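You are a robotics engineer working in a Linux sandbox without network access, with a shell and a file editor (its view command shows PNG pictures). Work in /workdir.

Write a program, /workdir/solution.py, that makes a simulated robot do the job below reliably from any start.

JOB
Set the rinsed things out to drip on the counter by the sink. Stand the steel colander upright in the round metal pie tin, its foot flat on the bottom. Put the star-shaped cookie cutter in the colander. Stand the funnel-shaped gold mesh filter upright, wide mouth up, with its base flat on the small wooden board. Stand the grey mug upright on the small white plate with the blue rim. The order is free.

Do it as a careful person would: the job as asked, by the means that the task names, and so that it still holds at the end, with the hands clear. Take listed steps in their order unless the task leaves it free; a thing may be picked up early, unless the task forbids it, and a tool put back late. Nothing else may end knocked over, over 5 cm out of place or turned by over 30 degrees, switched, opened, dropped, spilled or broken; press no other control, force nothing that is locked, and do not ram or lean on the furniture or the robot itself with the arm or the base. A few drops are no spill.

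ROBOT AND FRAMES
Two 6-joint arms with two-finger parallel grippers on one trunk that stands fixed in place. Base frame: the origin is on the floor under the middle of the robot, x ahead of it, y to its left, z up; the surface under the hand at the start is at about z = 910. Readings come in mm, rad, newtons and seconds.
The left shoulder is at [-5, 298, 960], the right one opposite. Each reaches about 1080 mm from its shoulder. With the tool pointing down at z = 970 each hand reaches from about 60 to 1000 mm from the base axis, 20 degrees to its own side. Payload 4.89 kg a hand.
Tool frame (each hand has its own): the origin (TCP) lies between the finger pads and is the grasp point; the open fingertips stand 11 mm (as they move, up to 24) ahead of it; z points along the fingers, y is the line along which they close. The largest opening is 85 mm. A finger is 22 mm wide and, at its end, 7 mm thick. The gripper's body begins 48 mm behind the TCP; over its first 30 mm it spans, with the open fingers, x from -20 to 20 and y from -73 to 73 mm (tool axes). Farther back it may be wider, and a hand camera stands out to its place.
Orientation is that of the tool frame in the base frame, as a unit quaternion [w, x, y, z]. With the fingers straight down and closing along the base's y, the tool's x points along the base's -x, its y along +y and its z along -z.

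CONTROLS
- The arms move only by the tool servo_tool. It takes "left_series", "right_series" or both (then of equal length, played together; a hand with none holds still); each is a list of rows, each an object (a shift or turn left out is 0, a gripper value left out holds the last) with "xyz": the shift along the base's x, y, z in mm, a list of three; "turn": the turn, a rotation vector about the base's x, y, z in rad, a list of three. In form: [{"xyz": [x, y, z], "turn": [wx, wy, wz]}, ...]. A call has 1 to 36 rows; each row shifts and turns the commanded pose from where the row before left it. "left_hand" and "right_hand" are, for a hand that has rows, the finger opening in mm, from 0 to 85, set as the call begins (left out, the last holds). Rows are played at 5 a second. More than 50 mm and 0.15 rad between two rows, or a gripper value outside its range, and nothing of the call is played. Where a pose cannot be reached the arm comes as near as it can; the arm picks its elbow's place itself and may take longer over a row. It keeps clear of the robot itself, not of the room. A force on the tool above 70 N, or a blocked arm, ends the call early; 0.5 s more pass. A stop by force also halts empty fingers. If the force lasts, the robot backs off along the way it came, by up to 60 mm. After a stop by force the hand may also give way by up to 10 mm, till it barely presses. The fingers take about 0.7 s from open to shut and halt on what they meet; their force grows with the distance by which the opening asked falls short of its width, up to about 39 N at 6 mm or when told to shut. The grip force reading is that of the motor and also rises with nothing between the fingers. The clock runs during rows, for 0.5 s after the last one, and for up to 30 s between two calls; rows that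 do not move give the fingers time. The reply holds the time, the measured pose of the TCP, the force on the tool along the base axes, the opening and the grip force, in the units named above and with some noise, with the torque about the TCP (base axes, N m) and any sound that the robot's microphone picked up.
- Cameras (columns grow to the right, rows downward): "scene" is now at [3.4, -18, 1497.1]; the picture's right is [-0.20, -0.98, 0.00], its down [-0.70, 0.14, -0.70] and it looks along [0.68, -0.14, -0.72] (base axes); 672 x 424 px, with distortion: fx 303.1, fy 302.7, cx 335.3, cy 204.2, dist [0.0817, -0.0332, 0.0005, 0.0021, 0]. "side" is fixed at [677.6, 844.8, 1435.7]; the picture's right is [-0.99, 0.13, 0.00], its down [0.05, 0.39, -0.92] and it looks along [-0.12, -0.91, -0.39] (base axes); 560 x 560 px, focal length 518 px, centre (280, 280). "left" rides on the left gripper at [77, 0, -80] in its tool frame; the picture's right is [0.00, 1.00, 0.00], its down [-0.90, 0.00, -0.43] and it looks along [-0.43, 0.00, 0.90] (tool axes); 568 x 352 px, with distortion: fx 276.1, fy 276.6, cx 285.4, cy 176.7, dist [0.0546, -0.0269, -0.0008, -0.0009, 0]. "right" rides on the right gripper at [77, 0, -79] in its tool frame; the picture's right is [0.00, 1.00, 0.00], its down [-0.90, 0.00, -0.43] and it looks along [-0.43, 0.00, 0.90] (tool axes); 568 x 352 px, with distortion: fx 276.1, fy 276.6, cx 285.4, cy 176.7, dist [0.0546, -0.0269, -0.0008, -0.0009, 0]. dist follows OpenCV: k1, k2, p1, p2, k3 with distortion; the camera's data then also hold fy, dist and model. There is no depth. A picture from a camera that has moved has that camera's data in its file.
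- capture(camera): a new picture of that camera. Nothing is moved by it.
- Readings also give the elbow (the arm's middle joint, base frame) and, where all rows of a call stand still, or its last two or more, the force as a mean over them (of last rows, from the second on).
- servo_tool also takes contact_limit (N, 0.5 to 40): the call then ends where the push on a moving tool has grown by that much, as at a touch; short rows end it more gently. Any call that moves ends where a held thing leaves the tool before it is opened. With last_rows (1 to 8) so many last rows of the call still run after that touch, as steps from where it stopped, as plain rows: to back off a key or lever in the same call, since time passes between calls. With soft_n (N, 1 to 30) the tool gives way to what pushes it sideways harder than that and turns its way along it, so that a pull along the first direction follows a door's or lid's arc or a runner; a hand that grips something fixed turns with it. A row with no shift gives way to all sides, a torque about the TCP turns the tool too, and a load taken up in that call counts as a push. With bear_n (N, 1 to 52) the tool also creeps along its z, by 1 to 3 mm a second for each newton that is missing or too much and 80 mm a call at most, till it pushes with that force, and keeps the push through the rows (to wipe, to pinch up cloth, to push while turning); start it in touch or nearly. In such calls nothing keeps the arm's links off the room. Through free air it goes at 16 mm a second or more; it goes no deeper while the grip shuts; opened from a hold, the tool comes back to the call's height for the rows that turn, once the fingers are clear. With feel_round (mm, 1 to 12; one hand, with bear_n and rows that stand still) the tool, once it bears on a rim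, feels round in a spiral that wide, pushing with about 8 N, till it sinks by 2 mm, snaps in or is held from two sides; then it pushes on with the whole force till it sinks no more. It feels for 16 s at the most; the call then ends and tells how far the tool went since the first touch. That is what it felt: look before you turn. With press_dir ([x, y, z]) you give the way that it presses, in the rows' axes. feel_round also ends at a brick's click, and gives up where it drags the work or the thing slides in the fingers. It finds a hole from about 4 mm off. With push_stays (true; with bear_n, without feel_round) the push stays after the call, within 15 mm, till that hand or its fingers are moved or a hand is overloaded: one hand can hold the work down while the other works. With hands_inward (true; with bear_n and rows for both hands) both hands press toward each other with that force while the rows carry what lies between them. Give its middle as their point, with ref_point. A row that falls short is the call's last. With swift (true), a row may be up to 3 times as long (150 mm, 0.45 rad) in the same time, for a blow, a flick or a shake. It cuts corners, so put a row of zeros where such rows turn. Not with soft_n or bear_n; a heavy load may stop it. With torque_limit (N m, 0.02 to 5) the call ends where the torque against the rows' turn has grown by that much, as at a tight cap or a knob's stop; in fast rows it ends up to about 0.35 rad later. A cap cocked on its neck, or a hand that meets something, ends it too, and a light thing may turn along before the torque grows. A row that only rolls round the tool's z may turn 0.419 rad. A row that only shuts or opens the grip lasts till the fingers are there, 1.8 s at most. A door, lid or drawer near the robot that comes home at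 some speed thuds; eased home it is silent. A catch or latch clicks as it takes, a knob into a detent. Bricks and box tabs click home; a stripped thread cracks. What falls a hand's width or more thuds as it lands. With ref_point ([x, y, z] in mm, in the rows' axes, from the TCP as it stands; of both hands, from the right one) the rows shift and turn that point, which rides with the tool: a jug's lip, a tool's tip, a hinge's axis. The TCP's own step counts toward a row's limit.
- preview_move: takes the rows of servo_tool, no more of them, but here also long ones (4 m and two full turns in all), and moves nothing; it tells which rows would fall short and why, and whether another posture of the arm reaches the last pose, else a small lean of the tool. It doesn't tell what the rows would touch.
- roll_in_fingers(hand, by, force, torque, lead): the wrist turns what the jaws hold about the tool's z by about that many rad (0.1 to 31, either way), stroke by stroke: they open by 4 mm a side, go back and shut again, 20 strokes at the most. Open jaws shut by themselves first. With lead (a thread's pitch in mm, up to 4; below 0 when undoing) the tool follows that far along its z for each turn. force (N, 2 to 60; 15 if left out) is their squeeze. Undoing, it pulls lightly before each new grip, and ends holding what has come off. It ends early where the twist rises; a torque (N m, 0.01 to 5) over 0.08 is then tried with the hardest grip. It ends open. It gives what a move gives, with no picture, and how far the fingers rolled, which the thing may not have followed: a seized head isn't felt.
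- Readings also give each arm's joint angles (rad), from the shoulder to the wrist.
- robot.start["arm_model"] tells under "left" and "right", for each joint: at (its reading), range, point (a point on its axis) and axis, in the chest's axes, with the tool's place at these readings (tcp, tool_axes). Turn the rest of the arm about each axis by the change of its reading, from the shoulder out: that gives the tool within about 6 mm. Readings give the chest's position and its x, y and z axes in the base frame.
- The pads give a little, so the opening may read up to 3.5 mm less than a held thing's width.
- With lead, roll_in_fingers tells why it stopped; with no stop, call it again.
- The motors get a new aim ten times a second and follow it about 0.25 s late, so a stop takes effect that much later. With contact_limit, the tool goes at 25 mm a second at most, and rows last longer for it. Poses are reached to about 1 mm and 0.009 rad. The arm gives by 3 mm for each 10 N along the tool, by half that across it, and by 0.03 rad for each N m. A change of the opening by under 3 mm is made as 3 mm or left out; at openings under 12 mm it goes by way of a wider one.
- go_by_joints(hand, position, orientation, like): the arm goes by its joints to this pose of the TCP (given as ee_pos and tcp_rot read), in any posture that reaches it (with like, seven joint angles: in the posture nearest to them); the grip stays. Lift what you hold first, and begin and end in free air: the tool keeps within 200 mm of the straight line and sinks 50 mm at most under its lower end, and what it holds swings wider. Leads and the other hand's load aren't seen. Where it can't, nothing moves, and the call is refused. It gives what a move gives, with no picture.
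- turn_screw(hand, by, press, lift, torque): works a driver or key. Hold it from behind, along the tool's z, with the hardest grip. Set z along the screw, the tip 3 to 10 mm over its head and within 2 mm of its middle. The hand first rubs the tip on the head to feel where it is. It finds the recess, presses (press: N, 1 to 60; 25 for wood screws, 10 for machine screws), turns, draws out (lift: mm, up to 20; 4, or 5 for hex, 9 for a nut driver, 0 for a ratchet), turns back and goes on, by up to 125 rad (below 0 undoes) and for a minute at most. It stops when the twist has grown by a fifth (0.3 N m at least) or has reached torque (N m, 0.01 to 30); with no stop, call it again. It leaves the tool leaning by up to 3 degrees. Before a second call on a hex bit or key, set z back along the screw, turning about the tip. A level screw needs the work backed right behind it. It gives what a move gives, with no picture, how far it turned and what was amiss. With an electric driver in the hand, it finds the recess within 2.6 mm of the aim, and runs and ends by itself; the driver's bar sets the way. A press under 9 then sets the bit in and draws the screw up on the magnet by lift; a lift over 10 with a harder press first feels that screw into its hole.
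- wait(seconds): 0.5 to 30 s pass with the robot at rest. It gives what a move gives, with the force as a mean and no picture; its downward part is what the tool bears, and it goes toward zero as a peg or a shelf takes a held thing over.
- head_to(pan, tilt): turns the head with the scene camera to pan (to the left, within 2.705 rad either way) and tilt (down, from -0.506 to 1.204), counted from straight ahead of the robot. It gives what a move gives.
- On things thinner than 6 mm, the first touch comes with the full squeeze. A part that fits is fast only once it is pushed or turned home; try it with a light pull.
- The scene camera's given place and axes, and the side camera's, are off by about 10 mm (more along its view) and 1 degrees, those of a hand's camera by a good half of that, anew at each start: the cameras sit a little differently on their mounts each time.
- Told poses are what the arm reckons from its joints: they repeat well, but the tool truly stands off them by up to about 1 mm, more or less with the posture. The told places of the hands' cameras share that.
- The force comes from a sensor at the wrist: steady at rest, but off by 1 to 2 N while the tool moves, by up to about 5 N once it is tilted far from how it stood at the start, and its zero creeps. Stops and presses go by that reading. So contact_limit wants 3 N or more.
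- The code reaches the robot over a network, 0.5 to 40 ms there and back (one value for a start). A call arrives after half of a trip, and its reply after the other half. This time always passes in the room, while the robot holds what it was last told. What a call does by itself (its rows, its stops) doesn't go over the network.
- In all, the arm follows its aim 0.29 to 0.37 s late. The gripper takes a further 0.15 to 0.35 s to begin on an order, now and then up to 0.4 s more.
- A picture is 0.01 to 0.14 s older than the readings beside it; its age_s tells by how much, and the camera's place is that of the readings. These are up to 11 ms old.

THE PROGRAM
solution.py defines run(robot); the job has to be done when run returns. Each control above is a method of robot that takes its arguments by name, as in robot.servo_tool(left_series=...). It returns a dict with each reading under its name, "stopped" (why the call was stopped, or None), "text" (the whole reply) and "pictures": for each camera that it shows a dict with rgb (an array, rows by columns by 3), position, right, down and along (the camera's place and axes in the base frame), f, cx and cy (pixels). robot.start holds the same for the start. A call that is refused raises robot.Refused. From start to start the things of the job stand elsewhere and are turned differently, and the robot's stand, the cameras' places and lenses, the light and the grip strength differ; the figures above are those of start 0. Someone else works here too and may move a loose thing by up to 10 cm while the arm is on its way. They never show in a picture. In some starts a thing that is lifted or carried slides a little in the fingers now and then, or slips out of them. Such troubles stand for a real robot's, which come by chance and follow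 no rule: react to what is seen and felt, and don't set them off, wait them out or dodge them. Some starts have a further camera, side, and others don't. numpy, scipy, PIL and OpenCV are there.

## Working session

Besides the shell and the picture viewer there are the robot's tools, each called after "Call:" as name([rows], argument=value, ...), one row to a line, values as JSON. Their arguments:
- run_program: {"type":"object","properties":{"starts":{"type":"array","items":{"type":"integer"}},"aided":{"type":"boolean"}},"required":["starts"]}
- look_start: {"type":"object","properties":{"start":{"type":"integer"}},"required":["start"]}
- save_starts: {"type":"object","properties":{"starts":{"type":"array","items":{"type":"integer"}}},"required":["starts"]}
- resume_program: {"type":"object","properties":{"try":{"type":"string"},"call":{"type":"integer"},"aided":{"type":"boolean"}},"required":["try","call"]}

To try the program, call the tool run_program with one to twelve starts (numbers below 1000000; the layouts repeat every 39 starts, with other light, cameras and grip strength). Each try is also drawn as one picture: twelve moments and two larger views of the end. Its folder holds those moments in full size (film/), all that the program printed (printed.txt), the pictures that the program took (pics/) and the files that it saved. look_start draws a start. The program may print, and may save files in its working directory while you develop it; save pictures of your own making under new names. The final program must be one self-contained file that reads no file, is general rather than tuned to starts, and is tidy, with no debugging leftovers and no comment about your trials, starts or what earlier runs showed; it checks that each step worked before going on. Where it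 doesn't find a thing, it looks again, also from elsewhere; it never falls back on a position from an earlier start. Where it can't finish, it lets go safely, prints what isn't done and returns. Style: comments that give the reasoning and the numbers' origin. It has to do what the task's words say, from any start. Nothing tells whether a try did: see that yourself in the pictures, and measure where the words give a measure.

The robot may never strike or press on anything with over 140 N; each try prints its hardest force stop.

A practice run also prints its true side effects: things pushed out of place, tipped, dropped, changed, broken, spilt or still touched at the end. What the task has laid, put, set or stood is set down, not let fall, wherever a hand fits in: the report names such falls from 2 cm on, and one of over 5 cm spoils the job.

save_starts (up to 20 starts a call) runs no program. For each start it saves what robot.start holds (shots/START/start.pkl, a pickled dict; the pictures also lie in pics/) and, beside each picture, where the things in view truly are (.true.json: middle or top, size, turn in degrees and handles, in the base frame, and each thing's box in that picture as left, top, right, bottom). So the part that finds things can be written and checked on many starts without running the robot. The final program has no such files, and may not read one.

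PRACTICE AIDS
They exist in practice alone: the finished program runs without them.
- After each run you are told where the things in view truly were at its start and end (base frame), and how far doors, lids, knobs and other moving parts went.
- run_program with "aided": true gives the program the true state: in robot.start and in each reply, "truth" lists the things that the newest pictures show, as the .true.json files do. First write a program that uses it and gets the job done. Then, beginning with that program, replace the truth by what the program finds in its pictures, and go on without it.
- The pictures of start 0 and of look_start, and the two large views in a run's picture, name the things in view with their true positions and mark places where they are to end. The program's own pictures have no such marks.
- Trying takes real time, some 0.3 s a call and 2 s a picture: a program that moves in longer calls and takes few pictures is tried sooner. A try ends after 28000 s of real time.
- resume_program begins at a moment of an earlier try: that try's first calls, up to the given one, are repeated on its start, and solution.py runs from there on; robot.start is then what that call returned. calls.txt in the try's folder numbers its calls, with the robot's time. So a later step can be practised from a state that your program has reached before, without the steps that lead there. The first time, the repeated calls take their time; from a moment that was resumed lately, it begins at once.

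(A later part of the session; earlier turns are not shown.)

Call:
run_program(starts=[93,94,95,96,97,98,99,100,101,102,103,104], aided=false)

```text
start 93: the program ran to its end; ended at 272 s after 147 calls; force stops 0; side effects: none; picture: runs/026_start93/film.png
truly, at the start (base frame, mm): mesh filter cone middle [750.0, -170.0, 945.0], turned -90.0 degrees; small board middle [855.0, -546.0, 916.0], turned 178.0 degrees; colander middle [507.0, -15.0, 972.0], turned 75.0 degrees; pie tin middle [479.0, -436.0, 927.0], turned -5.0 degrees; star cookie cutter middle [775.0, -336.0, 920.0], turned -52.0 degrees; grey mug middle [894.0, 235.0, 969.0], turned 110.0 degrees; side plate middle [795.0, -16.0, 918.0], turned 91.0 degrees
truly, at the end (base frame, mm): mesh filter cone middle [855.0, -550.0, 957.0], turned -94.0 degrees; small board middle [855.0, -546.0, 916.0], turned 178.0 degrees; colander middle [479.0, -439.0, 976.0], turned 76.0 degrees; pie tin middle [479.0, -436.0, 927.0], turned -5.0 degrees; star cookie cutter middle [481.0, -443.0, 946.0], turned -50.0 degrees; grey mug middle [791.0, 2.0, 965.0], turned 109.0 degrees; side plate middle [795.0, -16.0, 918.0], turned 91.0 degrees; dishwasher dial middle [372.0, -385.0, 762.0], turned to -0.0 degrees (shut 0.0, open 210.0)
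truly, parts that move: dishwasher dial turns from 0 (shut) to 210 (open) degrees: -0 at the start, -0 to -0 on the way, -0 at the end; faucet spout turns from 0 (shut) to 95 (open) degrees: 0 at the start, 0 to 0 on the way, 0 at the end; cold tap turns from 0 (shut) to 80 (open) degrees: 0 at the start, 0 to 0 on the way, 0 at the end; sink light switch turns from -18 (shut) to 18 (open) degrees: -18 at the start, -18 to -18 on the way, -18 at the end; disposal switch turns from -18 (shut) to 18 (open) degrees: -18 at the start, -18 to -18 on the way, -18 at the end; dishwasher start button slides from 0 (shut) to 2 (open) mm: -0 at the start, -0 to -0 on the way, -0 at the end; microwave door turns from 0 (shut) to 100 (open) degrees: 0 at the start, 0 to 0 on the way, 0 at the end; microwave turntable turns from 0 (shut) to 90 (open) degrees: 0 at the start, 0 to 0 on the way, 0 at the end

start 94: the program ran to its end; ended at 245 s after 143 calls; force stops 0; side effects: none; picture: runs/026_start94/film.png
truly, at the start (base frame, mm): mesh filter cone middle [777.0, -169.0, 945.0], turned 75.0 degrees; small board middle [759.0, -507.0, 916.0], turned 152.0 degrees; colander middle [425.0, -31.0, 972.0], turned -91.0 degrees; pie tin middle [490.0, -370.0, 927.0], turned -90.0 degrees; star cookie cutter middle [590.0, -533.0, 920.0], turned -90.0 degrees; grey mug middle [825.0, 262.0, 969.0], turned -90.0 degrees; side plate middle [752.0, 14.0, 918.0], turned -91.0 degrees; glass cabinet right door middle [624.0, -421.0, 1677.0], turned to 0.0 degrees (shut 0.0, open 105.0)
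truly, at the end (base frame, mm): mesh filter cone middle [760.0, -507.0, 957.0], turned 93.0 degrees; small board middle [759.0, -507.0, 916.0], turned 152.0 degrees; colander middle [490.0, -373.0, 976.0], turned -94.0 degrees; pie tin middle [490.0, -370.0, 927.0], turned -90.0 degrees; star cookie cutter middle [491.0, -374.0, 946.0], turned -34.0 degrees; grey mug middle [751.0, -4.0, 965.0], turned -93.0 degrees; side plate middle [752.0, 14.0, 918.0], turned -91.0 degrees; dishwasher dial middle [322.0, -385.0, 762.0], turned to -0.0 degrees (shut 0.0, open 210.0)
truly, parts that move: glass cabinet right door turns from 0 (shut) to 105 (open) degrees: 0 at the start, 0 to 0 on the way, 0 at the end; dishwasher dial turns from 0 (shut) to 210 (open) degrees: -0 at the start, -0 to -0 on the way, -0 at the end; faucet spout turns from 0 (shut) to 95 (open) degrees: 0 at the start, 0 to 0 on the way, 0 at the end; cold tap turns from 0 (shut) to 80 (open) degrees: 0 at the start, 0 to 0 on the way, 0 at the end; hot tap turns from 0 (shut) to 80 (open) degrees: 0 at the start, 0 to 0 on the way, 0 at the end; sink light switch turns from -18 (shut) to 18 (open) degrees: -18 at the start, -18 to -18 on the way, -18 at the end; disposal switch turns from -18 (shut) to 18 (open) degrees: -18 at the start, -18 to -18 on the way, -18 at the end; dishwasher start button slides from 0 (shut) to 2 (open) mm: -0 at the start, -0 to -0 on the way, -0 at the end

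start 95: the program ran to its end; ended at 215 s after 125 calls; force stops 0; side effects: none; picture: runs/026_start95/film.png
truly, at the start (base frame, mm): mesh filter cone middle [890.0, -407.0, 945.0], turned 76.0 degrees; small board middle [877.0, -729.0, 916.0], turned -36.0 degrees; colander middle [551.0, -279.0, 972.0], turned 120.0 degrees; pie tin middle [516.0, -602.0, 927.0], turned -174.0 degrees; star cookie cutter middle [697.0, -690.0, 920.0], turned -19.0 degrees; grey mug middle [944.0, 19.0, 969.0], turned 110.0 degrees; side plate middle [885.0, -201.0, 918.0], turned -94.0 degrees
truly, at the end (base frame, mm): mesh filter cone middle [877.0, -730.0, 957.0], turned 77.0 degrees; small board middle [877.0, -729.0, 916.0], turned -36.0 degrees; colander middle [518.0, -603.0, 976.0], turned 123.0 degrees; pie tin middle [516.0, -602.0, 927.0], turned -174.0 degrees; star cookie cutter middle [521.0, -605.0, 946.0], turned -14.0 degrees; grey mug middle [880.0, -184.0, 965.0], turned 106.0 degrees; side plate middle [885.0, -201.0, 918.0], turned -94.0 degrees; dishwasher start button middle [431.0, -200.0, 775.0], slid to -0.0 (shut 0.0, open 2.0); dishwasher dial middle [422.0, -585.0, 762.0], turned to -0.0 degrees (shut 0.0, open 210.0)
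truly, parts that move: dishwasher start button slides from 0 (shut) to 2 (open) mm: -0 at the start, -0 to -0 on the way, -0 at the end; dishwasher dial turns from 0 (shut) to 210 (open) degrees: -0 at the start, -0 to -0 on the way, -0 at the end; faucet spout turns from 0 (shut) to 95 (open) degrees: 0 at the start, 0 to 0 on the way, 0 at the end; cold tap turns from 0 (shut) to 80 (open) degrees: 0 at the start, 0 to 0 on the way, 0 at the end; hot tap turns from 0 (shut) to 80 (open) degrees: 0 at the start, 0 to 0 on the way, 0 at the end; sink light switch turns from -18 (shut) to 18 (open) degrees: -18 at the start, -18 to -18 on the way, -18 at the end; disposal switch turns from -18 (shut) to 18 (open) degrees: -18 at the start, -18 to -18 on the way, -18 at the end; microwave door turns from 0 (shut) to 100 (open) degrees: 0 at the start, 0 to 0 on the way, 0 at the end
the cutter is not seen where it should be; looking again

start 96: the program ran to its end; ended at 226 s after 135 calls; force stops 0; side effects: none; picture: runs/026_start96/film.png
truly, at the start (base frame, mm): mesh filter cone middle [708.0, -153.0, 945.0], turned -177.0 degrees; small board middle [807.0, -309.0, 916.0], turned 90.0 degrees; colander middle [440.0, -5.0, 972.0], turned -90.0 degrees; pie tin middle [490.0, -370.0, 927.0], turned -90.0 degrees; star cookie cutter middle [785.0, -543.0, 920.0], turned -165.0 degrees; grey mug middle [847.0, 267.0, 969.0], turned -1.0 degrees; side plate middle [823.0, 28.0, 918.0], turned 102.0 degrees
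truly, at the end (base frame, mm): mesh filter cone middle [802.0, -308.0, 957.0], turned -175.0 degrees; small board middle [807.0, -309.0, 916.0], turned 90.0 degrees; colander middle [490.0, -372.0, 976.0], turned -87.0 degrees; pie tin middle [490.0, -370.0, 927.0], turned -90.0 degrees; star cookie cutter middle [487.0, -371.0, 946.0], turned -177.0 degrees; grey mug middle [841.0, 28.0, 965.0], turned -1.0 degrees; side plate middle [823.0, 28.0, 918.0], turned 102.0 degrees; dishwasher dial middle [322.0, -385.0, 762.0], turned to -0.0 degrees (shut 0.0, open 210.0)
truly, parts that move: dishwasher dial turns from 0 (shut) to 210 (open) degrees: -0 at the start, -0 to -0 on the way, -0 at the end; faucet spout turns from 0 (shut) to 95 (open) degrees: 0 at the start, 0 to 0 on the way, 0 at the end; cold tap turns from 0 (shut) to 80 (open) degrees: 0 at the start, 0 to 0 on the way, 0 at the end; hot tap turns from 0 (shut) to 80 (open) degrees: 0 at the start, 0 to 0 on the way, 0 at the end; sink light switch turns from -18 (shut) to 18 (open) degrees: -18 at the start, -18 to -18 on the way, -18 at the end; disposal switch turns from -18 (shut) to 18 (open) degrees: -18 at the start, -18 to -18 on the way, -18 at the end; dishwasher start button slides from 0 (shut) to 2 (open) mm: -0 at the start, -0 to -0 on the way, -0 at the end; microwave door turns from 0 (shut) to 100 (open) degrees: 0 at the start, 0 to 0 on the way, 0 at the end

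start 97: the program ran to its end; ended at 240 s after 142 calls; force stops 0; side effects: none; picture: runs/026_start97/film.png
truly, at the start (base frame, mm): mesh filter cone middle [736.0, -141.0, 945.0], turned 2.0 degrees; small board middle [771.0, -404.0, 916.0], turned -154.0 degrees; colander middle [415.0, -11.0, 972.0], turned 110.0 degrees; pie tin middle [364.0, -352.0, 927.0], turned 64.0 degrees; star cookie cutter middle [505.0, -547.0, 920.0], turned -82.0 degrees; grey mug middle [793.0, 240.0, 969.0], turned -120.0 degrees; side plate middle [766.0, 12.0, 918.0], turned -1.0 degrees; microwave door middle [463.0, -754.0, 1051.0], turned to 0.0 degrees (shut 0.0, open 100.0); glass cabinet right door middle [574.0, -421.0, 1677.0], turned to 0.0 degrees (shut 0.0, open 105.0)
truly, at the end (base frame, mm): mesh filter cone middle [773.0, -406.0, 957.0], turned 5.0 degrees; small board middle [771.0, -404.0, 916.0], turned -154.0 degrees; colander middle [366.0, -354.0, 976.0], turned 93.0 degrees; pie tin middle [364.0, -352.0, 927.0], turned 64.0 degrees; star cookie cutter middle [366.0, -357.0, 946.0], turned -102.0 degrees; grey mug middle [749.0, 5.0, 965.0], turned -162.0 degrees; side plate middle [766.0, 12.0, 918.0], turned -1.0 degrees; dishwasher dial middle [272.0, -385.0, 762.0], turned to -0.0 degrees (shut 0.0, open 210.0); microwave door middle [463.0, -754.0, 1051.0], turned to 0.0 degrees (shut 0.0, open 100.0)
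truly, parts that move: microwave door turns from 0 (shut) to 100 (open) degrees: 0 at the start, 0 to 0 on the way, 0 at the end; glass cabinet right door turns from 0 (shut) to 105 (open) degrees: 0 at the start, 0 to 0 on the way, 0 at the end; dishwasher dial turns from 0 (shut) to 210 (open) degrees: -0 at the start, -0 to -0 on the way, -0 at the end; faucet spout turns from 0 (shut) to 95 (open) degrees: 0 at the start, 0 to 0 on the way, 0 at the end; cold tap turns from 0 (shut) to 80 (open) degrees: 0 at the start, 0 to 0 on the way, 0 at the end; hot tap turns from 0 (shut) to 80 (open) degrees: 0 at the start, 0 to 0 on the way, 0 at the end; sink light switch turns from -18 (shut) to 18 (open) degrees: -18 at the start, -18 to -18 on the way, -18 at the end; disposal switch turns from -18 (shut) to 18 (open) degrees: -18 at the start, -18 to -18 on the way, -18 at the end

start 98: the program ran to its end; ended at 212 s after 138 calls; force stops 0; side effects: none; picture: runs/026_start98/film.png
truly, at the start (base frame, mm): mesh filter cone middle [687.0, -368.0, 945.0], turned 136.0 degrees; small board middle [752.0, -638.0, 916.0], turned 155.0 degrees; colander middle [479.0, -122.0, 972.0], turned -1.0 degrees; pie tin middle [468.0, -488.0, 927.0], turned -8.0 degrees; star cookie cutter middle [448.0, -673.0, 920.0], turned 159.0 degrees; grey mug middle [902.0, 107.0, 969.0], turned 110.0 degrees; side plate middle [790.0, -116.0, 918.0], turned -13.0 degrees
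truly, at the end (base frame, mm): mesh filter cone middle [751.0, -638.0, 957.0], turned 136.0 degrees; small board middle [752.0, -638.0, 916.0], turned 155.0 degrees; colander middle [467.0, -488.0, 976.0], turned -3.0 degrees; pie tin middle [468.0, -488.0, 927.0], turned -8.0 degrees; star cookie cutter middle [466.0, -487.0, 946.0], turned 157.0 degrees; grey mug middle [801.0, -101.0, 965.0], turned 53.0 degrees; side plate middle [790.0, -116.0, 918.0], turned -13.0 degrees; dishwasher start button middle [381.0, -150.0, 775.0], slid to -0.0 (shut 0.0, open 2.0); dishwasher dial middle [372.0, -535.0, 762.0], turned to 0.0 degrees (shut 0.0, open 210.0)
truly, parts that move: dishwasher start button slides from 0 (shut) to 2 (open) mm: -0 at the start, -0 to -0 on the way, -0 at the end; dishwasher dial turns from 0 (shut) to 210 (open) degrees: 0 at the start, 0 to 0 on the way, 0 at the end; faucet spout turns from 0 (shut) to 95 (open) degrees: 0 at the start, 0 to 0 on the way, 0 at the end; cold tap turns from 0 (shut) to 80 (open) degrees: 0 at the start, 0 to 0 on the way, 0 at the end; hot tap turns from 0 (shut) to 80 (open) degrees: 0 at the start, 0 to 0 on the way, 0 at the end; sink light switch turns from -18 (shut) to 18 (open) degrees: -18 at the start, -18 to -18 on the way, -18 at the end; disposal switch turns from -18 (shut) to 18 (open) degrees: -18 at the start, -18 to -18 on the way, -18 at the end; microwave door turns from 0 (shut) to 100 (open) degrees: 0 at the start, 0 to 0 on the way, 0 at the end

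start 99: the program ran to its end; ended at 207 s after 128 calls; force stops 0; side effects: none; picture: runs/026_start99/film.png
truly, at the start (base frame, mm): mesh filter cone middle [794.0, -159.0, 945.0], turned -19.0 degrees; small board middle [780.0, -482.0, 916.0], turned 132.0 degrees; colander middle [455.0, -87.0, 972.0], turned 7.0 degrees; pie tin middle [490.0, -370.0, 927.0], turned -90.0 degrees; star cookie cutter middle [590.0, -533.0, 920.0], turned -90.0 degrees; grey mug middle [844.0, 223.0, 969.0], turned 110.0 degrees; side plate middle [823.0, 35.0, 918.0], turned -89.0 degrees
truly, at the end (base frame, mm): mesh filter cone middle [781.0, -482.0, 957.0], turned -48.0 degrees; small board middle [780.0, -482.0, 916.0], turned 132.0 degrees; colander middle [491.0, -371.0, 976.0], turned 11.0 degrees; pie tin middle [490.0, -370.0, 927.0], turned -90.0 degrees; star cookie cutter middle [495.0, -372.0, 946.0], turned -27.0 degrees; grey mug middle [816.0, 51.0, 965.0], turned 109.0 degrees; side plate middle [823.0, 35.0, 918.0], turned -89.0 degrees; dishwasher dial middle [322.0, -385.0, 762.0], turned to -0.0 degrees (shut 0.0, open 210.0)
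truly, parts that move: dishwasher dial turns from 0 (shut) to 210 (open) degrees: -0 at the start, -0 to -0 on the way, -0 at the end; faucet spout turns from 0 (shut) to 95 (open) degrees: 0 at the start, 0 to 0 on the way, 0 at the end; cold tap turns from 0 (shut) to 80 (open) degrees: 0 at the start, 0 to 0 on the way, 0 at the end; hot tap turns from 0 (shut) to 80 (open) degrees: 0 at the start, 0 to 0 on the way, 0 at the end; sink light switch turns from -18 (shut) to 18 (open) degrees: -18 at the start, -18 to -18 on the way, -18 at the end; disposal switch turns from -18 (shut) to 18 (open) degrees: -18 at the start, -18 to -18 on the way, -18 at the end; dishwasher start button slides from 0 (shut) to 2 (open) mm: -0 at the start, -0 to -0 on the way, -0 at the end; microwave door turns from 0 (shut) to 100 (open) degrees: 0 at the start, 0 to 0 on the way, 0 at the end

start 100: the program ran to its end; ended at 234 s after 137 calls; force stops 0; side effects: none; picture: runs/026_start100/film.png
truly, at the start (base frame, mm): mesh filter cone middle [685.0, -145.0, 945.0], turned -174.0 degrees; small board middle [678.0, -497.0, 916.0], turned 177.0 degrees; colander middle [454.0, 34.0, 972.0], turned -98.0 degrees; pie tin middle [448.0, -435.0, 927.0], turned 121.0 degrees; star cookie cutter middle [829.0, -481.0, 920.0], turned 35.0 degrees; grey mug middle [844.0, 224.0, 969.0], turned 110.0 degrees; side plate middle [778.0, 22.0, 918.0], turned -2.0 degrees
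truly, at the end (base frame, mm): mesh filter cone middle [679.0, -498.0, 957.0], turned 145.0 degrees; small board middle [678.0, -497.0, 916.0], turned 177.0 degrees; colander middle [448.0, -435.0, 976.0], turned -80.0 degrees; pie tin middle [448.0, -435.0, 927.0], turned 121.0 degrees; star cookie cutter middle [450.0, -432.0, 946.0], turned 67.0 degrees; grey mug middle [771.0, 37.0, 965.0], turned 117.0 degrees; side plate middle [778.0, 22.0, 918.0], turned -2.0 degrees; dishwasher dial middle [322.0, -385.0, 762.0], turned to -0.0 degrees (shut 0.0, open 210.0)
truly, parts that move: dishwasher dial turns from 0 (shut) to 210 (open) degrees: -0 at the start, -0 to -0 on the way, -0 at the end; faucet spout turns from 0 (shut) to 95 (open) degrees: 0 at the start, 0 to 0 on the way, 0 at the end; cold tap turns from 0 (shut) to 80 (open) degrees: 0 at the start, 0 to 0 on the way, 0 at the end; hot tap turns from 0 (shut) to 80 (open) degrees: 0 at the start, 0 to 0 on the way, 0 at the end; sink light switch turns from -18 (shut) to 18 (open) degrees: -18 at the start, -18 to -18 on the way, -18 at the end; disposal switch turns from -18 (shut) to 18 (open) degrees: -18 at the start, -18 to -18 on the way, -18 at the end; dishwasher start button slides from 0 (shut) to 2 (open) mm: -0 at the start, -0 to -0 on the way, -0 at the end; microwave door turns from 0 (shut) to 100 (open) degrees: 0 at the start, 0 to 0 on the way, 0 at the end
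the cutter is not seen where it should be; looking again

start 101: the program ran to its end; ended at 210 s after 127 calls; force stops 0; side effects: none; picture: runs/026_start101/film.png
truly, at the start (base frame, mm): mesh filter cone middle [791.0, -309.0, 945.0], turned 134.0 degrees; small board middle [774.0, -547.0, 916.0], turned -90.0 degrees; colander middle [427.0, -70.0, 972.0], turned -102.0 degrees; pie tin middle [482.0, -382.0, 927.0], turned 83.0 degrees; star cookie cutter middle [478.0, -592.0, 920.0], turned -142.0 degrees; grey mug middle [857.0, 207.0, 969.0], turned 110.0 degrees; side plate middle [832.0, -32.0, 918.0], turned -118.0 degrees
truly, at the end (base frame, mm): mesh filter cone middle [777.0, -547.0, 957.0], turned 136.0 degrees; small board middle [774.0, -547.0, 916.0], turned -90.0 degrees; colander middle [483.0, -385.0, 976.0], turned -98.0 degrees; pie tin middle [482.0, -382.0, 927.0], turned 83.0 degrees; star cookie cutter middle [481.0, -387.0, 946.0], turned -137.0 degrees; grey mug middle [824.0, -17.0, 965.0], turned 109.0 degrees; side plate middle [832.0, -32.0, 918.0], turned -118.0 degrees; dishwasher dial middle [322.0, -435.0, 762.0], turned to -0.0 degrees (shut 0.0, open 210.0)
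truly, parts that move: dishwasher dial turns from 0 (shut) to 210 (open) degrees: -0 at the start, -0 to -0 on the way, -0 at the end; faucet spout turns from 0 (shut) to 95 (open) degrees: 0 at the start, 0 to 0 on the way, 0 at the end; cold tap turns from 0 (shut) to 80 (open) degrees: 0 at the start, 0 to 0 on the way, 0 at the end; sink light switch turns from -18 (shut) to 18 (open) degrees: -18 at the start, -18 to -18 on the way, -18 at the end; disposal switch turns from -18 (shut) to 18 (open) degrees: -18 at the start, -18 to -18 on the way, -18 at the end; dishwasher start button slides from 0 (shut) to 2 (open) mm: -0 at the start, -0 to -0 on the way, -0 at the end; microwave door turns from 0 (shut) to 100 (open) degrees: 0 at the start, 0 to 0 on the way, 0 at the end; microwave turntable turns from 0 (shut) to 90 (open) degrees: 0 at the start, 0 to 0 on the way, 0 at the end

start 102: the program ran to its end; ended at 228 s after 134 calls; force stops 0; side effects: none; picture: runs/026_start102/film.png
truly, at the start (base frame, mm): mesh filter cone middle [721.0, -136.0, 945.0], turned 89.0 degrees; small board middle [761.0, -353.0, 916.0], turned 112.0 degrees; colander middle [477.0, -16.0, 972.0], turned -89.0 degrees; pie tin middle [418.0, -463.0, 927.0], turned -72.0 degrees; star cookie cutter middle [613.0, -541.0, 920.0], turned 60.0 degrees; grey mug middle [836.0, 289.0, 969.0], turned 81.0 degrees; side plate middle [731.0, 29.0, 918.0], turned -6.0 degrees
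truly, at the end (base frame, mm): mesh filter cone middle [763.0, -349.0, 957.0], turned 90.0 degrees; small board middle [761.0, -353.0, 916.0], turned 112.0 degrees; colander middle [418.0, -464.0, 976.0], turned -87.0 degrees; pie tin middle [418.0, -463.0, 927.0], turned -72.0 degrees; star cookie cutter middle [421.0, -460.0, 946.0], turned 63.0 degrees; grey mug middle [731.0, 46.0, 965.0], turned 88.0 degrees; side plate middle [731.0, 29.0, 918.0], turned -6.0 degrees; dishwasher dial middle [322.0, -385.0, 762.0], turned to -0.0 degrees (shut 0.0, open 210.0)
truly, parts that move: dishwasher dial turns from 0 (shut) to 210 (open) degrees: -0 at the start, -0 to -0 on the way, -0 at the end; faucet spout turns from 0 (shut) to 95 (open) degrees: 0 at the start, 0 to 0 on the way, 0 at the end; cold tap turns from 0 (shut) to 80 (open) degrees: 0 at the start, 0 to 0 on the way, 0 at the end; sink light switch turns from -18 (shut) to 18 (open) degrees: -18 at the start, -18 to -18 on the way, -18 at the end; disposal switch turns from -18 (shut) to 18 (open) degrees: -18 at the start, -18 to -18 on the way, -18 at the end; dishwasher start button slides from 0 (shut) to 2 (open) mm: -0 at the start, -0 to -0 on the way, -0 at the end; microwave door turns from 0 (shut) to 100 (open) degrees: 0 at the start, 0 to 0 on the way, 0 at the end; microwave turntable turns from 0 (shut) to 90 (open) degrees: 0 at the start, 0 to 0 on the way, 0 at the end

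start 103: the program ran to its end; ended at 227 s after 131 calls; force stops 0; side effects: none; picture: runs/026_start103/film.png
truly, at the start (base frame, mm): mesh filter cone middle [723.0, -129.0, 945.0], turned 94.0 degrees; small board middle [778.0, -514.0, 916.0], turned 74.0 degrees; colander middle [456.0, 9.0, 972.0], turned -116.0 degrees; pie tin middle [407.0, -381.0, 927.0], turned 174.0 degrees; star cookie cutter middle [596.0, -515.0, 920.0], turned -9.0 degrees; grey mug middle [846.0, 272.0, 969.0], turned 165.0 degrees; side plate middle [828.0, 45.0, 918.0], turned 84.0 degrees
truly, at the end (base frame, mm): mesh filter cone middle [780.0, -515.0, 957.0], turned 94.0 degrees; small board middle [778.0, -514.0, 916.0], turned 74.0 degrees; colander middle [407.0, -380.0, 976.0], turned -113.0 degrees; pie tin middle [407.0, -381.0, 927.0], turned 174.0 degrees; star cookie cutter middle [408.0, -377.0, 946.0], turned 56.0 degrees; grey mug middle [815.0, 58.0, 965.0], turned 136.0 degrees; side plate middle [828.0, 45.0, 918.0], turned 84.0 degrees; dishwasher dial middle [322.0, -385.0, 762.0], turned to -0.0 degrees (shut 0.0, open 210.0)
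truly, parts that move: dishwasher dial turns from 0 (shut) to 210 (open) degrees: -0 at the start, -0 to -0 on the way, -0 at the end; faucet spout turns from 0 (shut) to 95 (open) degrees: 0 at the start, 0 to 0 on the way, 0 at the end; cold tap turns from 0 (shut) to 80 (open) degrees: 0 at the start, 0 to 0 on the way, 0 at the end; hot tap turns from 0 (shut) to 80 (open) degrees: 0 at the start, 0 to 0 on the way, 0 at the end; sink light switch turns from -18 (shut) to 18 (open) degrees: -18 at the start, -18 to -18 on the way, -18 at the end; disposal switch turns from -18 (shut) to 18 (open) degrees: -18 at the start, -18 to -18 on the way, -18 at the end; dishwasher start button slides from 0 (shut) to 2 (open) mm: -0 at the start, -0 to -0 on the way, -0 at the end; microwave door turns from 0 (shut) to 100 (open) degrees: 0 at the start, 0 to 0 on the way, 0 at the end

start 104: the program ran to its end; ended at 244 s after 141 calls; force stops 0; side effects: none; picture: runs/026_start104/film.png
truly, at the start (base frame, mm): mesh filter cone middle [727.0, -236.0, 945.0], turned 16.0 degrees; small board middle [769.0, -486.0, 916.0], turned -126.0 degrees; colander middle [446.0, -2.0, 972.0], turned -91.0 degrees; pie tin middle [410.0, -429.0, 927.0], turned -93.0 degrees; star cookie cutter middle [591.0, -430.0, 920.0], turned 175.0 degrees; grey mug middle [840.0, 240.0, 969.0], turned -78.0 degrees; side plate middle [750.0, 10.0, 918.0], turned 134.0 degrees
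truly, at the end (base frame, mm): mesh filter cone middle [769.0, -484.0, 957.0], turned 14.0 degrees; small board middle [769.0, -486.0, 916.0], turned -126.0 degrees; colander middle [411.0, -432.0, 976.0], turned -107.0 degrees; pie tin middle [410.0, -429.0, 927.0], turned -93.0 degrees; star cookie cutter middle [413.0, -431.0, 946.0], turned 162.0 degrees; grey mug middle [733.0, 4.0, 965.0], turned -162.0 degrees; side plate middle [750.0, 10.0, 918.0], turned 134.0 degrees; dishwasher dial middle [322.0, -435.0, 762.0], turned to -0.0 degrees (shut 0.0, open 210.0)
truly, parts that move: dishwasher dial turns from 0 (shut) to 210 (open) degrees: -0 at the start, -0 to -0 on the way, -0 at the end; faucet spout turns from 0 (shut) to 95 (open) degrees: 0 at the start, 0 to 0 on the way, 0 at the end; cold tap turns from 0 (shut) to 80 (open) degrees: 0 at the start, 0 to 0 on the way, 0 at the end; hot tap turns from 0 (shut) to 80 (open) degrees: 0 at the start, 0 to 0 on the way, 0 at the end; sink light switch turns from -18 (shut) to 18 (open) degrees: -18 at the start, -18 to -18 on the way, -18 at the end; disposal switch turns from -18 (shut) to 18 (open) degrees: -18 at the start, -18 to -18 on the way, -18 at the end; dishwasher start button slides from 0 (shut) to 2 (open) mm: -0 at the start, -0 to -0 on the way, -0 at the end; microwave door turns from 0 (shut) to 100 (open) degrees: 0 at the start, 0 to 0 on the way, 0 at the end
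```

```bash
cd /workdir; cmp solution.py dev/sol_v6.py && echo same; for d in runs/026_*; do echo "$d: $(cat $d/printed.txt | tr '\n' '|')"; done
python - <<'E'
import numpy as np
# filter, board, colander, tin, cutter, mug(+yaw), plate as reported at the end
R={93:((855,-550,957),(855,-546),(479,-439,976),(479,-436),(481,-443,946),(791,2,965,109),(795,-16)),
94:((760,-507,957),(759,-507),(490,-373,976),(490,-370),(491,-374,946),(751,-4,965,-93),(752,14)),
95:((877,-730,957),(877,-729),(518,-603,976),(516,-602),(521,-605,946),(880,-184,965,106),(885,-201)),
96:((802,-308,957),(807,-309),(490,-372,976),(490,-370),(487,-371,946),(841,28,965,-1),(823,28)),
97:((773,-406,957),(771,-404),(366,-354,976),(364,-352),(366,-357,946),(749,5,965,-162),(766,12)),
98:((751,-638,957),(752,-638),(467,-488,976),(468,-488),(466,-487,946),(801,-101,965,53),(790,-116)),
99:((781,-482,957),(780,-482),(491,-371,976),(490,-370),(495,-372,946),(816,51,965,109),(823,35)),
100:((679,-498,957),(678,-497),(448,-435,976),(448,-435),(450,-432,946),(771,37,965,117),(778,22)),
101:((777,-547,957),(774,-547),(483,-385,976),(482,-382),(481,-387,946),(824,-17,965,109),(832,-32)),
102:((763,-349,957),(761,-353),(418,-464,976),(418,-463),(421,-460,946),(731,46,965,88),(731,29)),
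103:((780,-515,957),(778,-514),(407,-380,976),(407,-381),(408,-377,946),(815,58,965,136),(828,45)),
104:((769,-484,957),(769,-486),(411,-432,976),(410,-429),(413,-431,946),(733,4,965,-162),(750,10))}
for s,(f,b,c,t,k,m,p) in R.items():
    d=lambda a,b:np.hypot(a[0]-b[0],a[1]-b[1]); y=np.radians(m[3]); ax=(m[0]-18.7*np.cos(y),m[1]-18.7*np.sin(y))
    print(s,'filter %.0f colander %.0f cutter %.0f mug axis %.0f'%(d(f,b),d(c,t),d(k,c),d(ax,p)))
E
```

```text
same
runs/026_start100: the cutter is not seen where it should be; looking again|
runs/026_start101: 
runs/026_start102: 
runs/026_start103: 
runs/026_start104: 
runs/026_start93: 
runs/026_start94: 
runs/026_start95: the cutter is not seen where it should be; looking again|
runs/026_start96: 
runs/026_start97: 
runs/026_start98: 
runs/026_start99: 
93 filter 4 colander 3 cutter 4 mug axis 2
94 filter 1 colander 3 cutter 1 mug axis 1
95 filter 1 colander 2 cutter 4 mug axis 1
96 filter 5 colander 2 cutter 3 mug axis 1
97 filter 3 colander 3 cutter 3 mug axis 1
98 filter 1 colander 1 cutter 1 mug axis 0
99 filter 1 colander 1 cutter 4 mug axis 2
100 filter 1 colander 0 cutter 4 mug axis 2
101 filter 3 colander 3 cutter 3 mug axis 3
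102 filter 4 colander 1 cutter 5 mug axis 2
103 filter 2 colander 1 cutter 3 mug axis 0
104 filter 2 colander 3 cutter 2 mug axis 1
```

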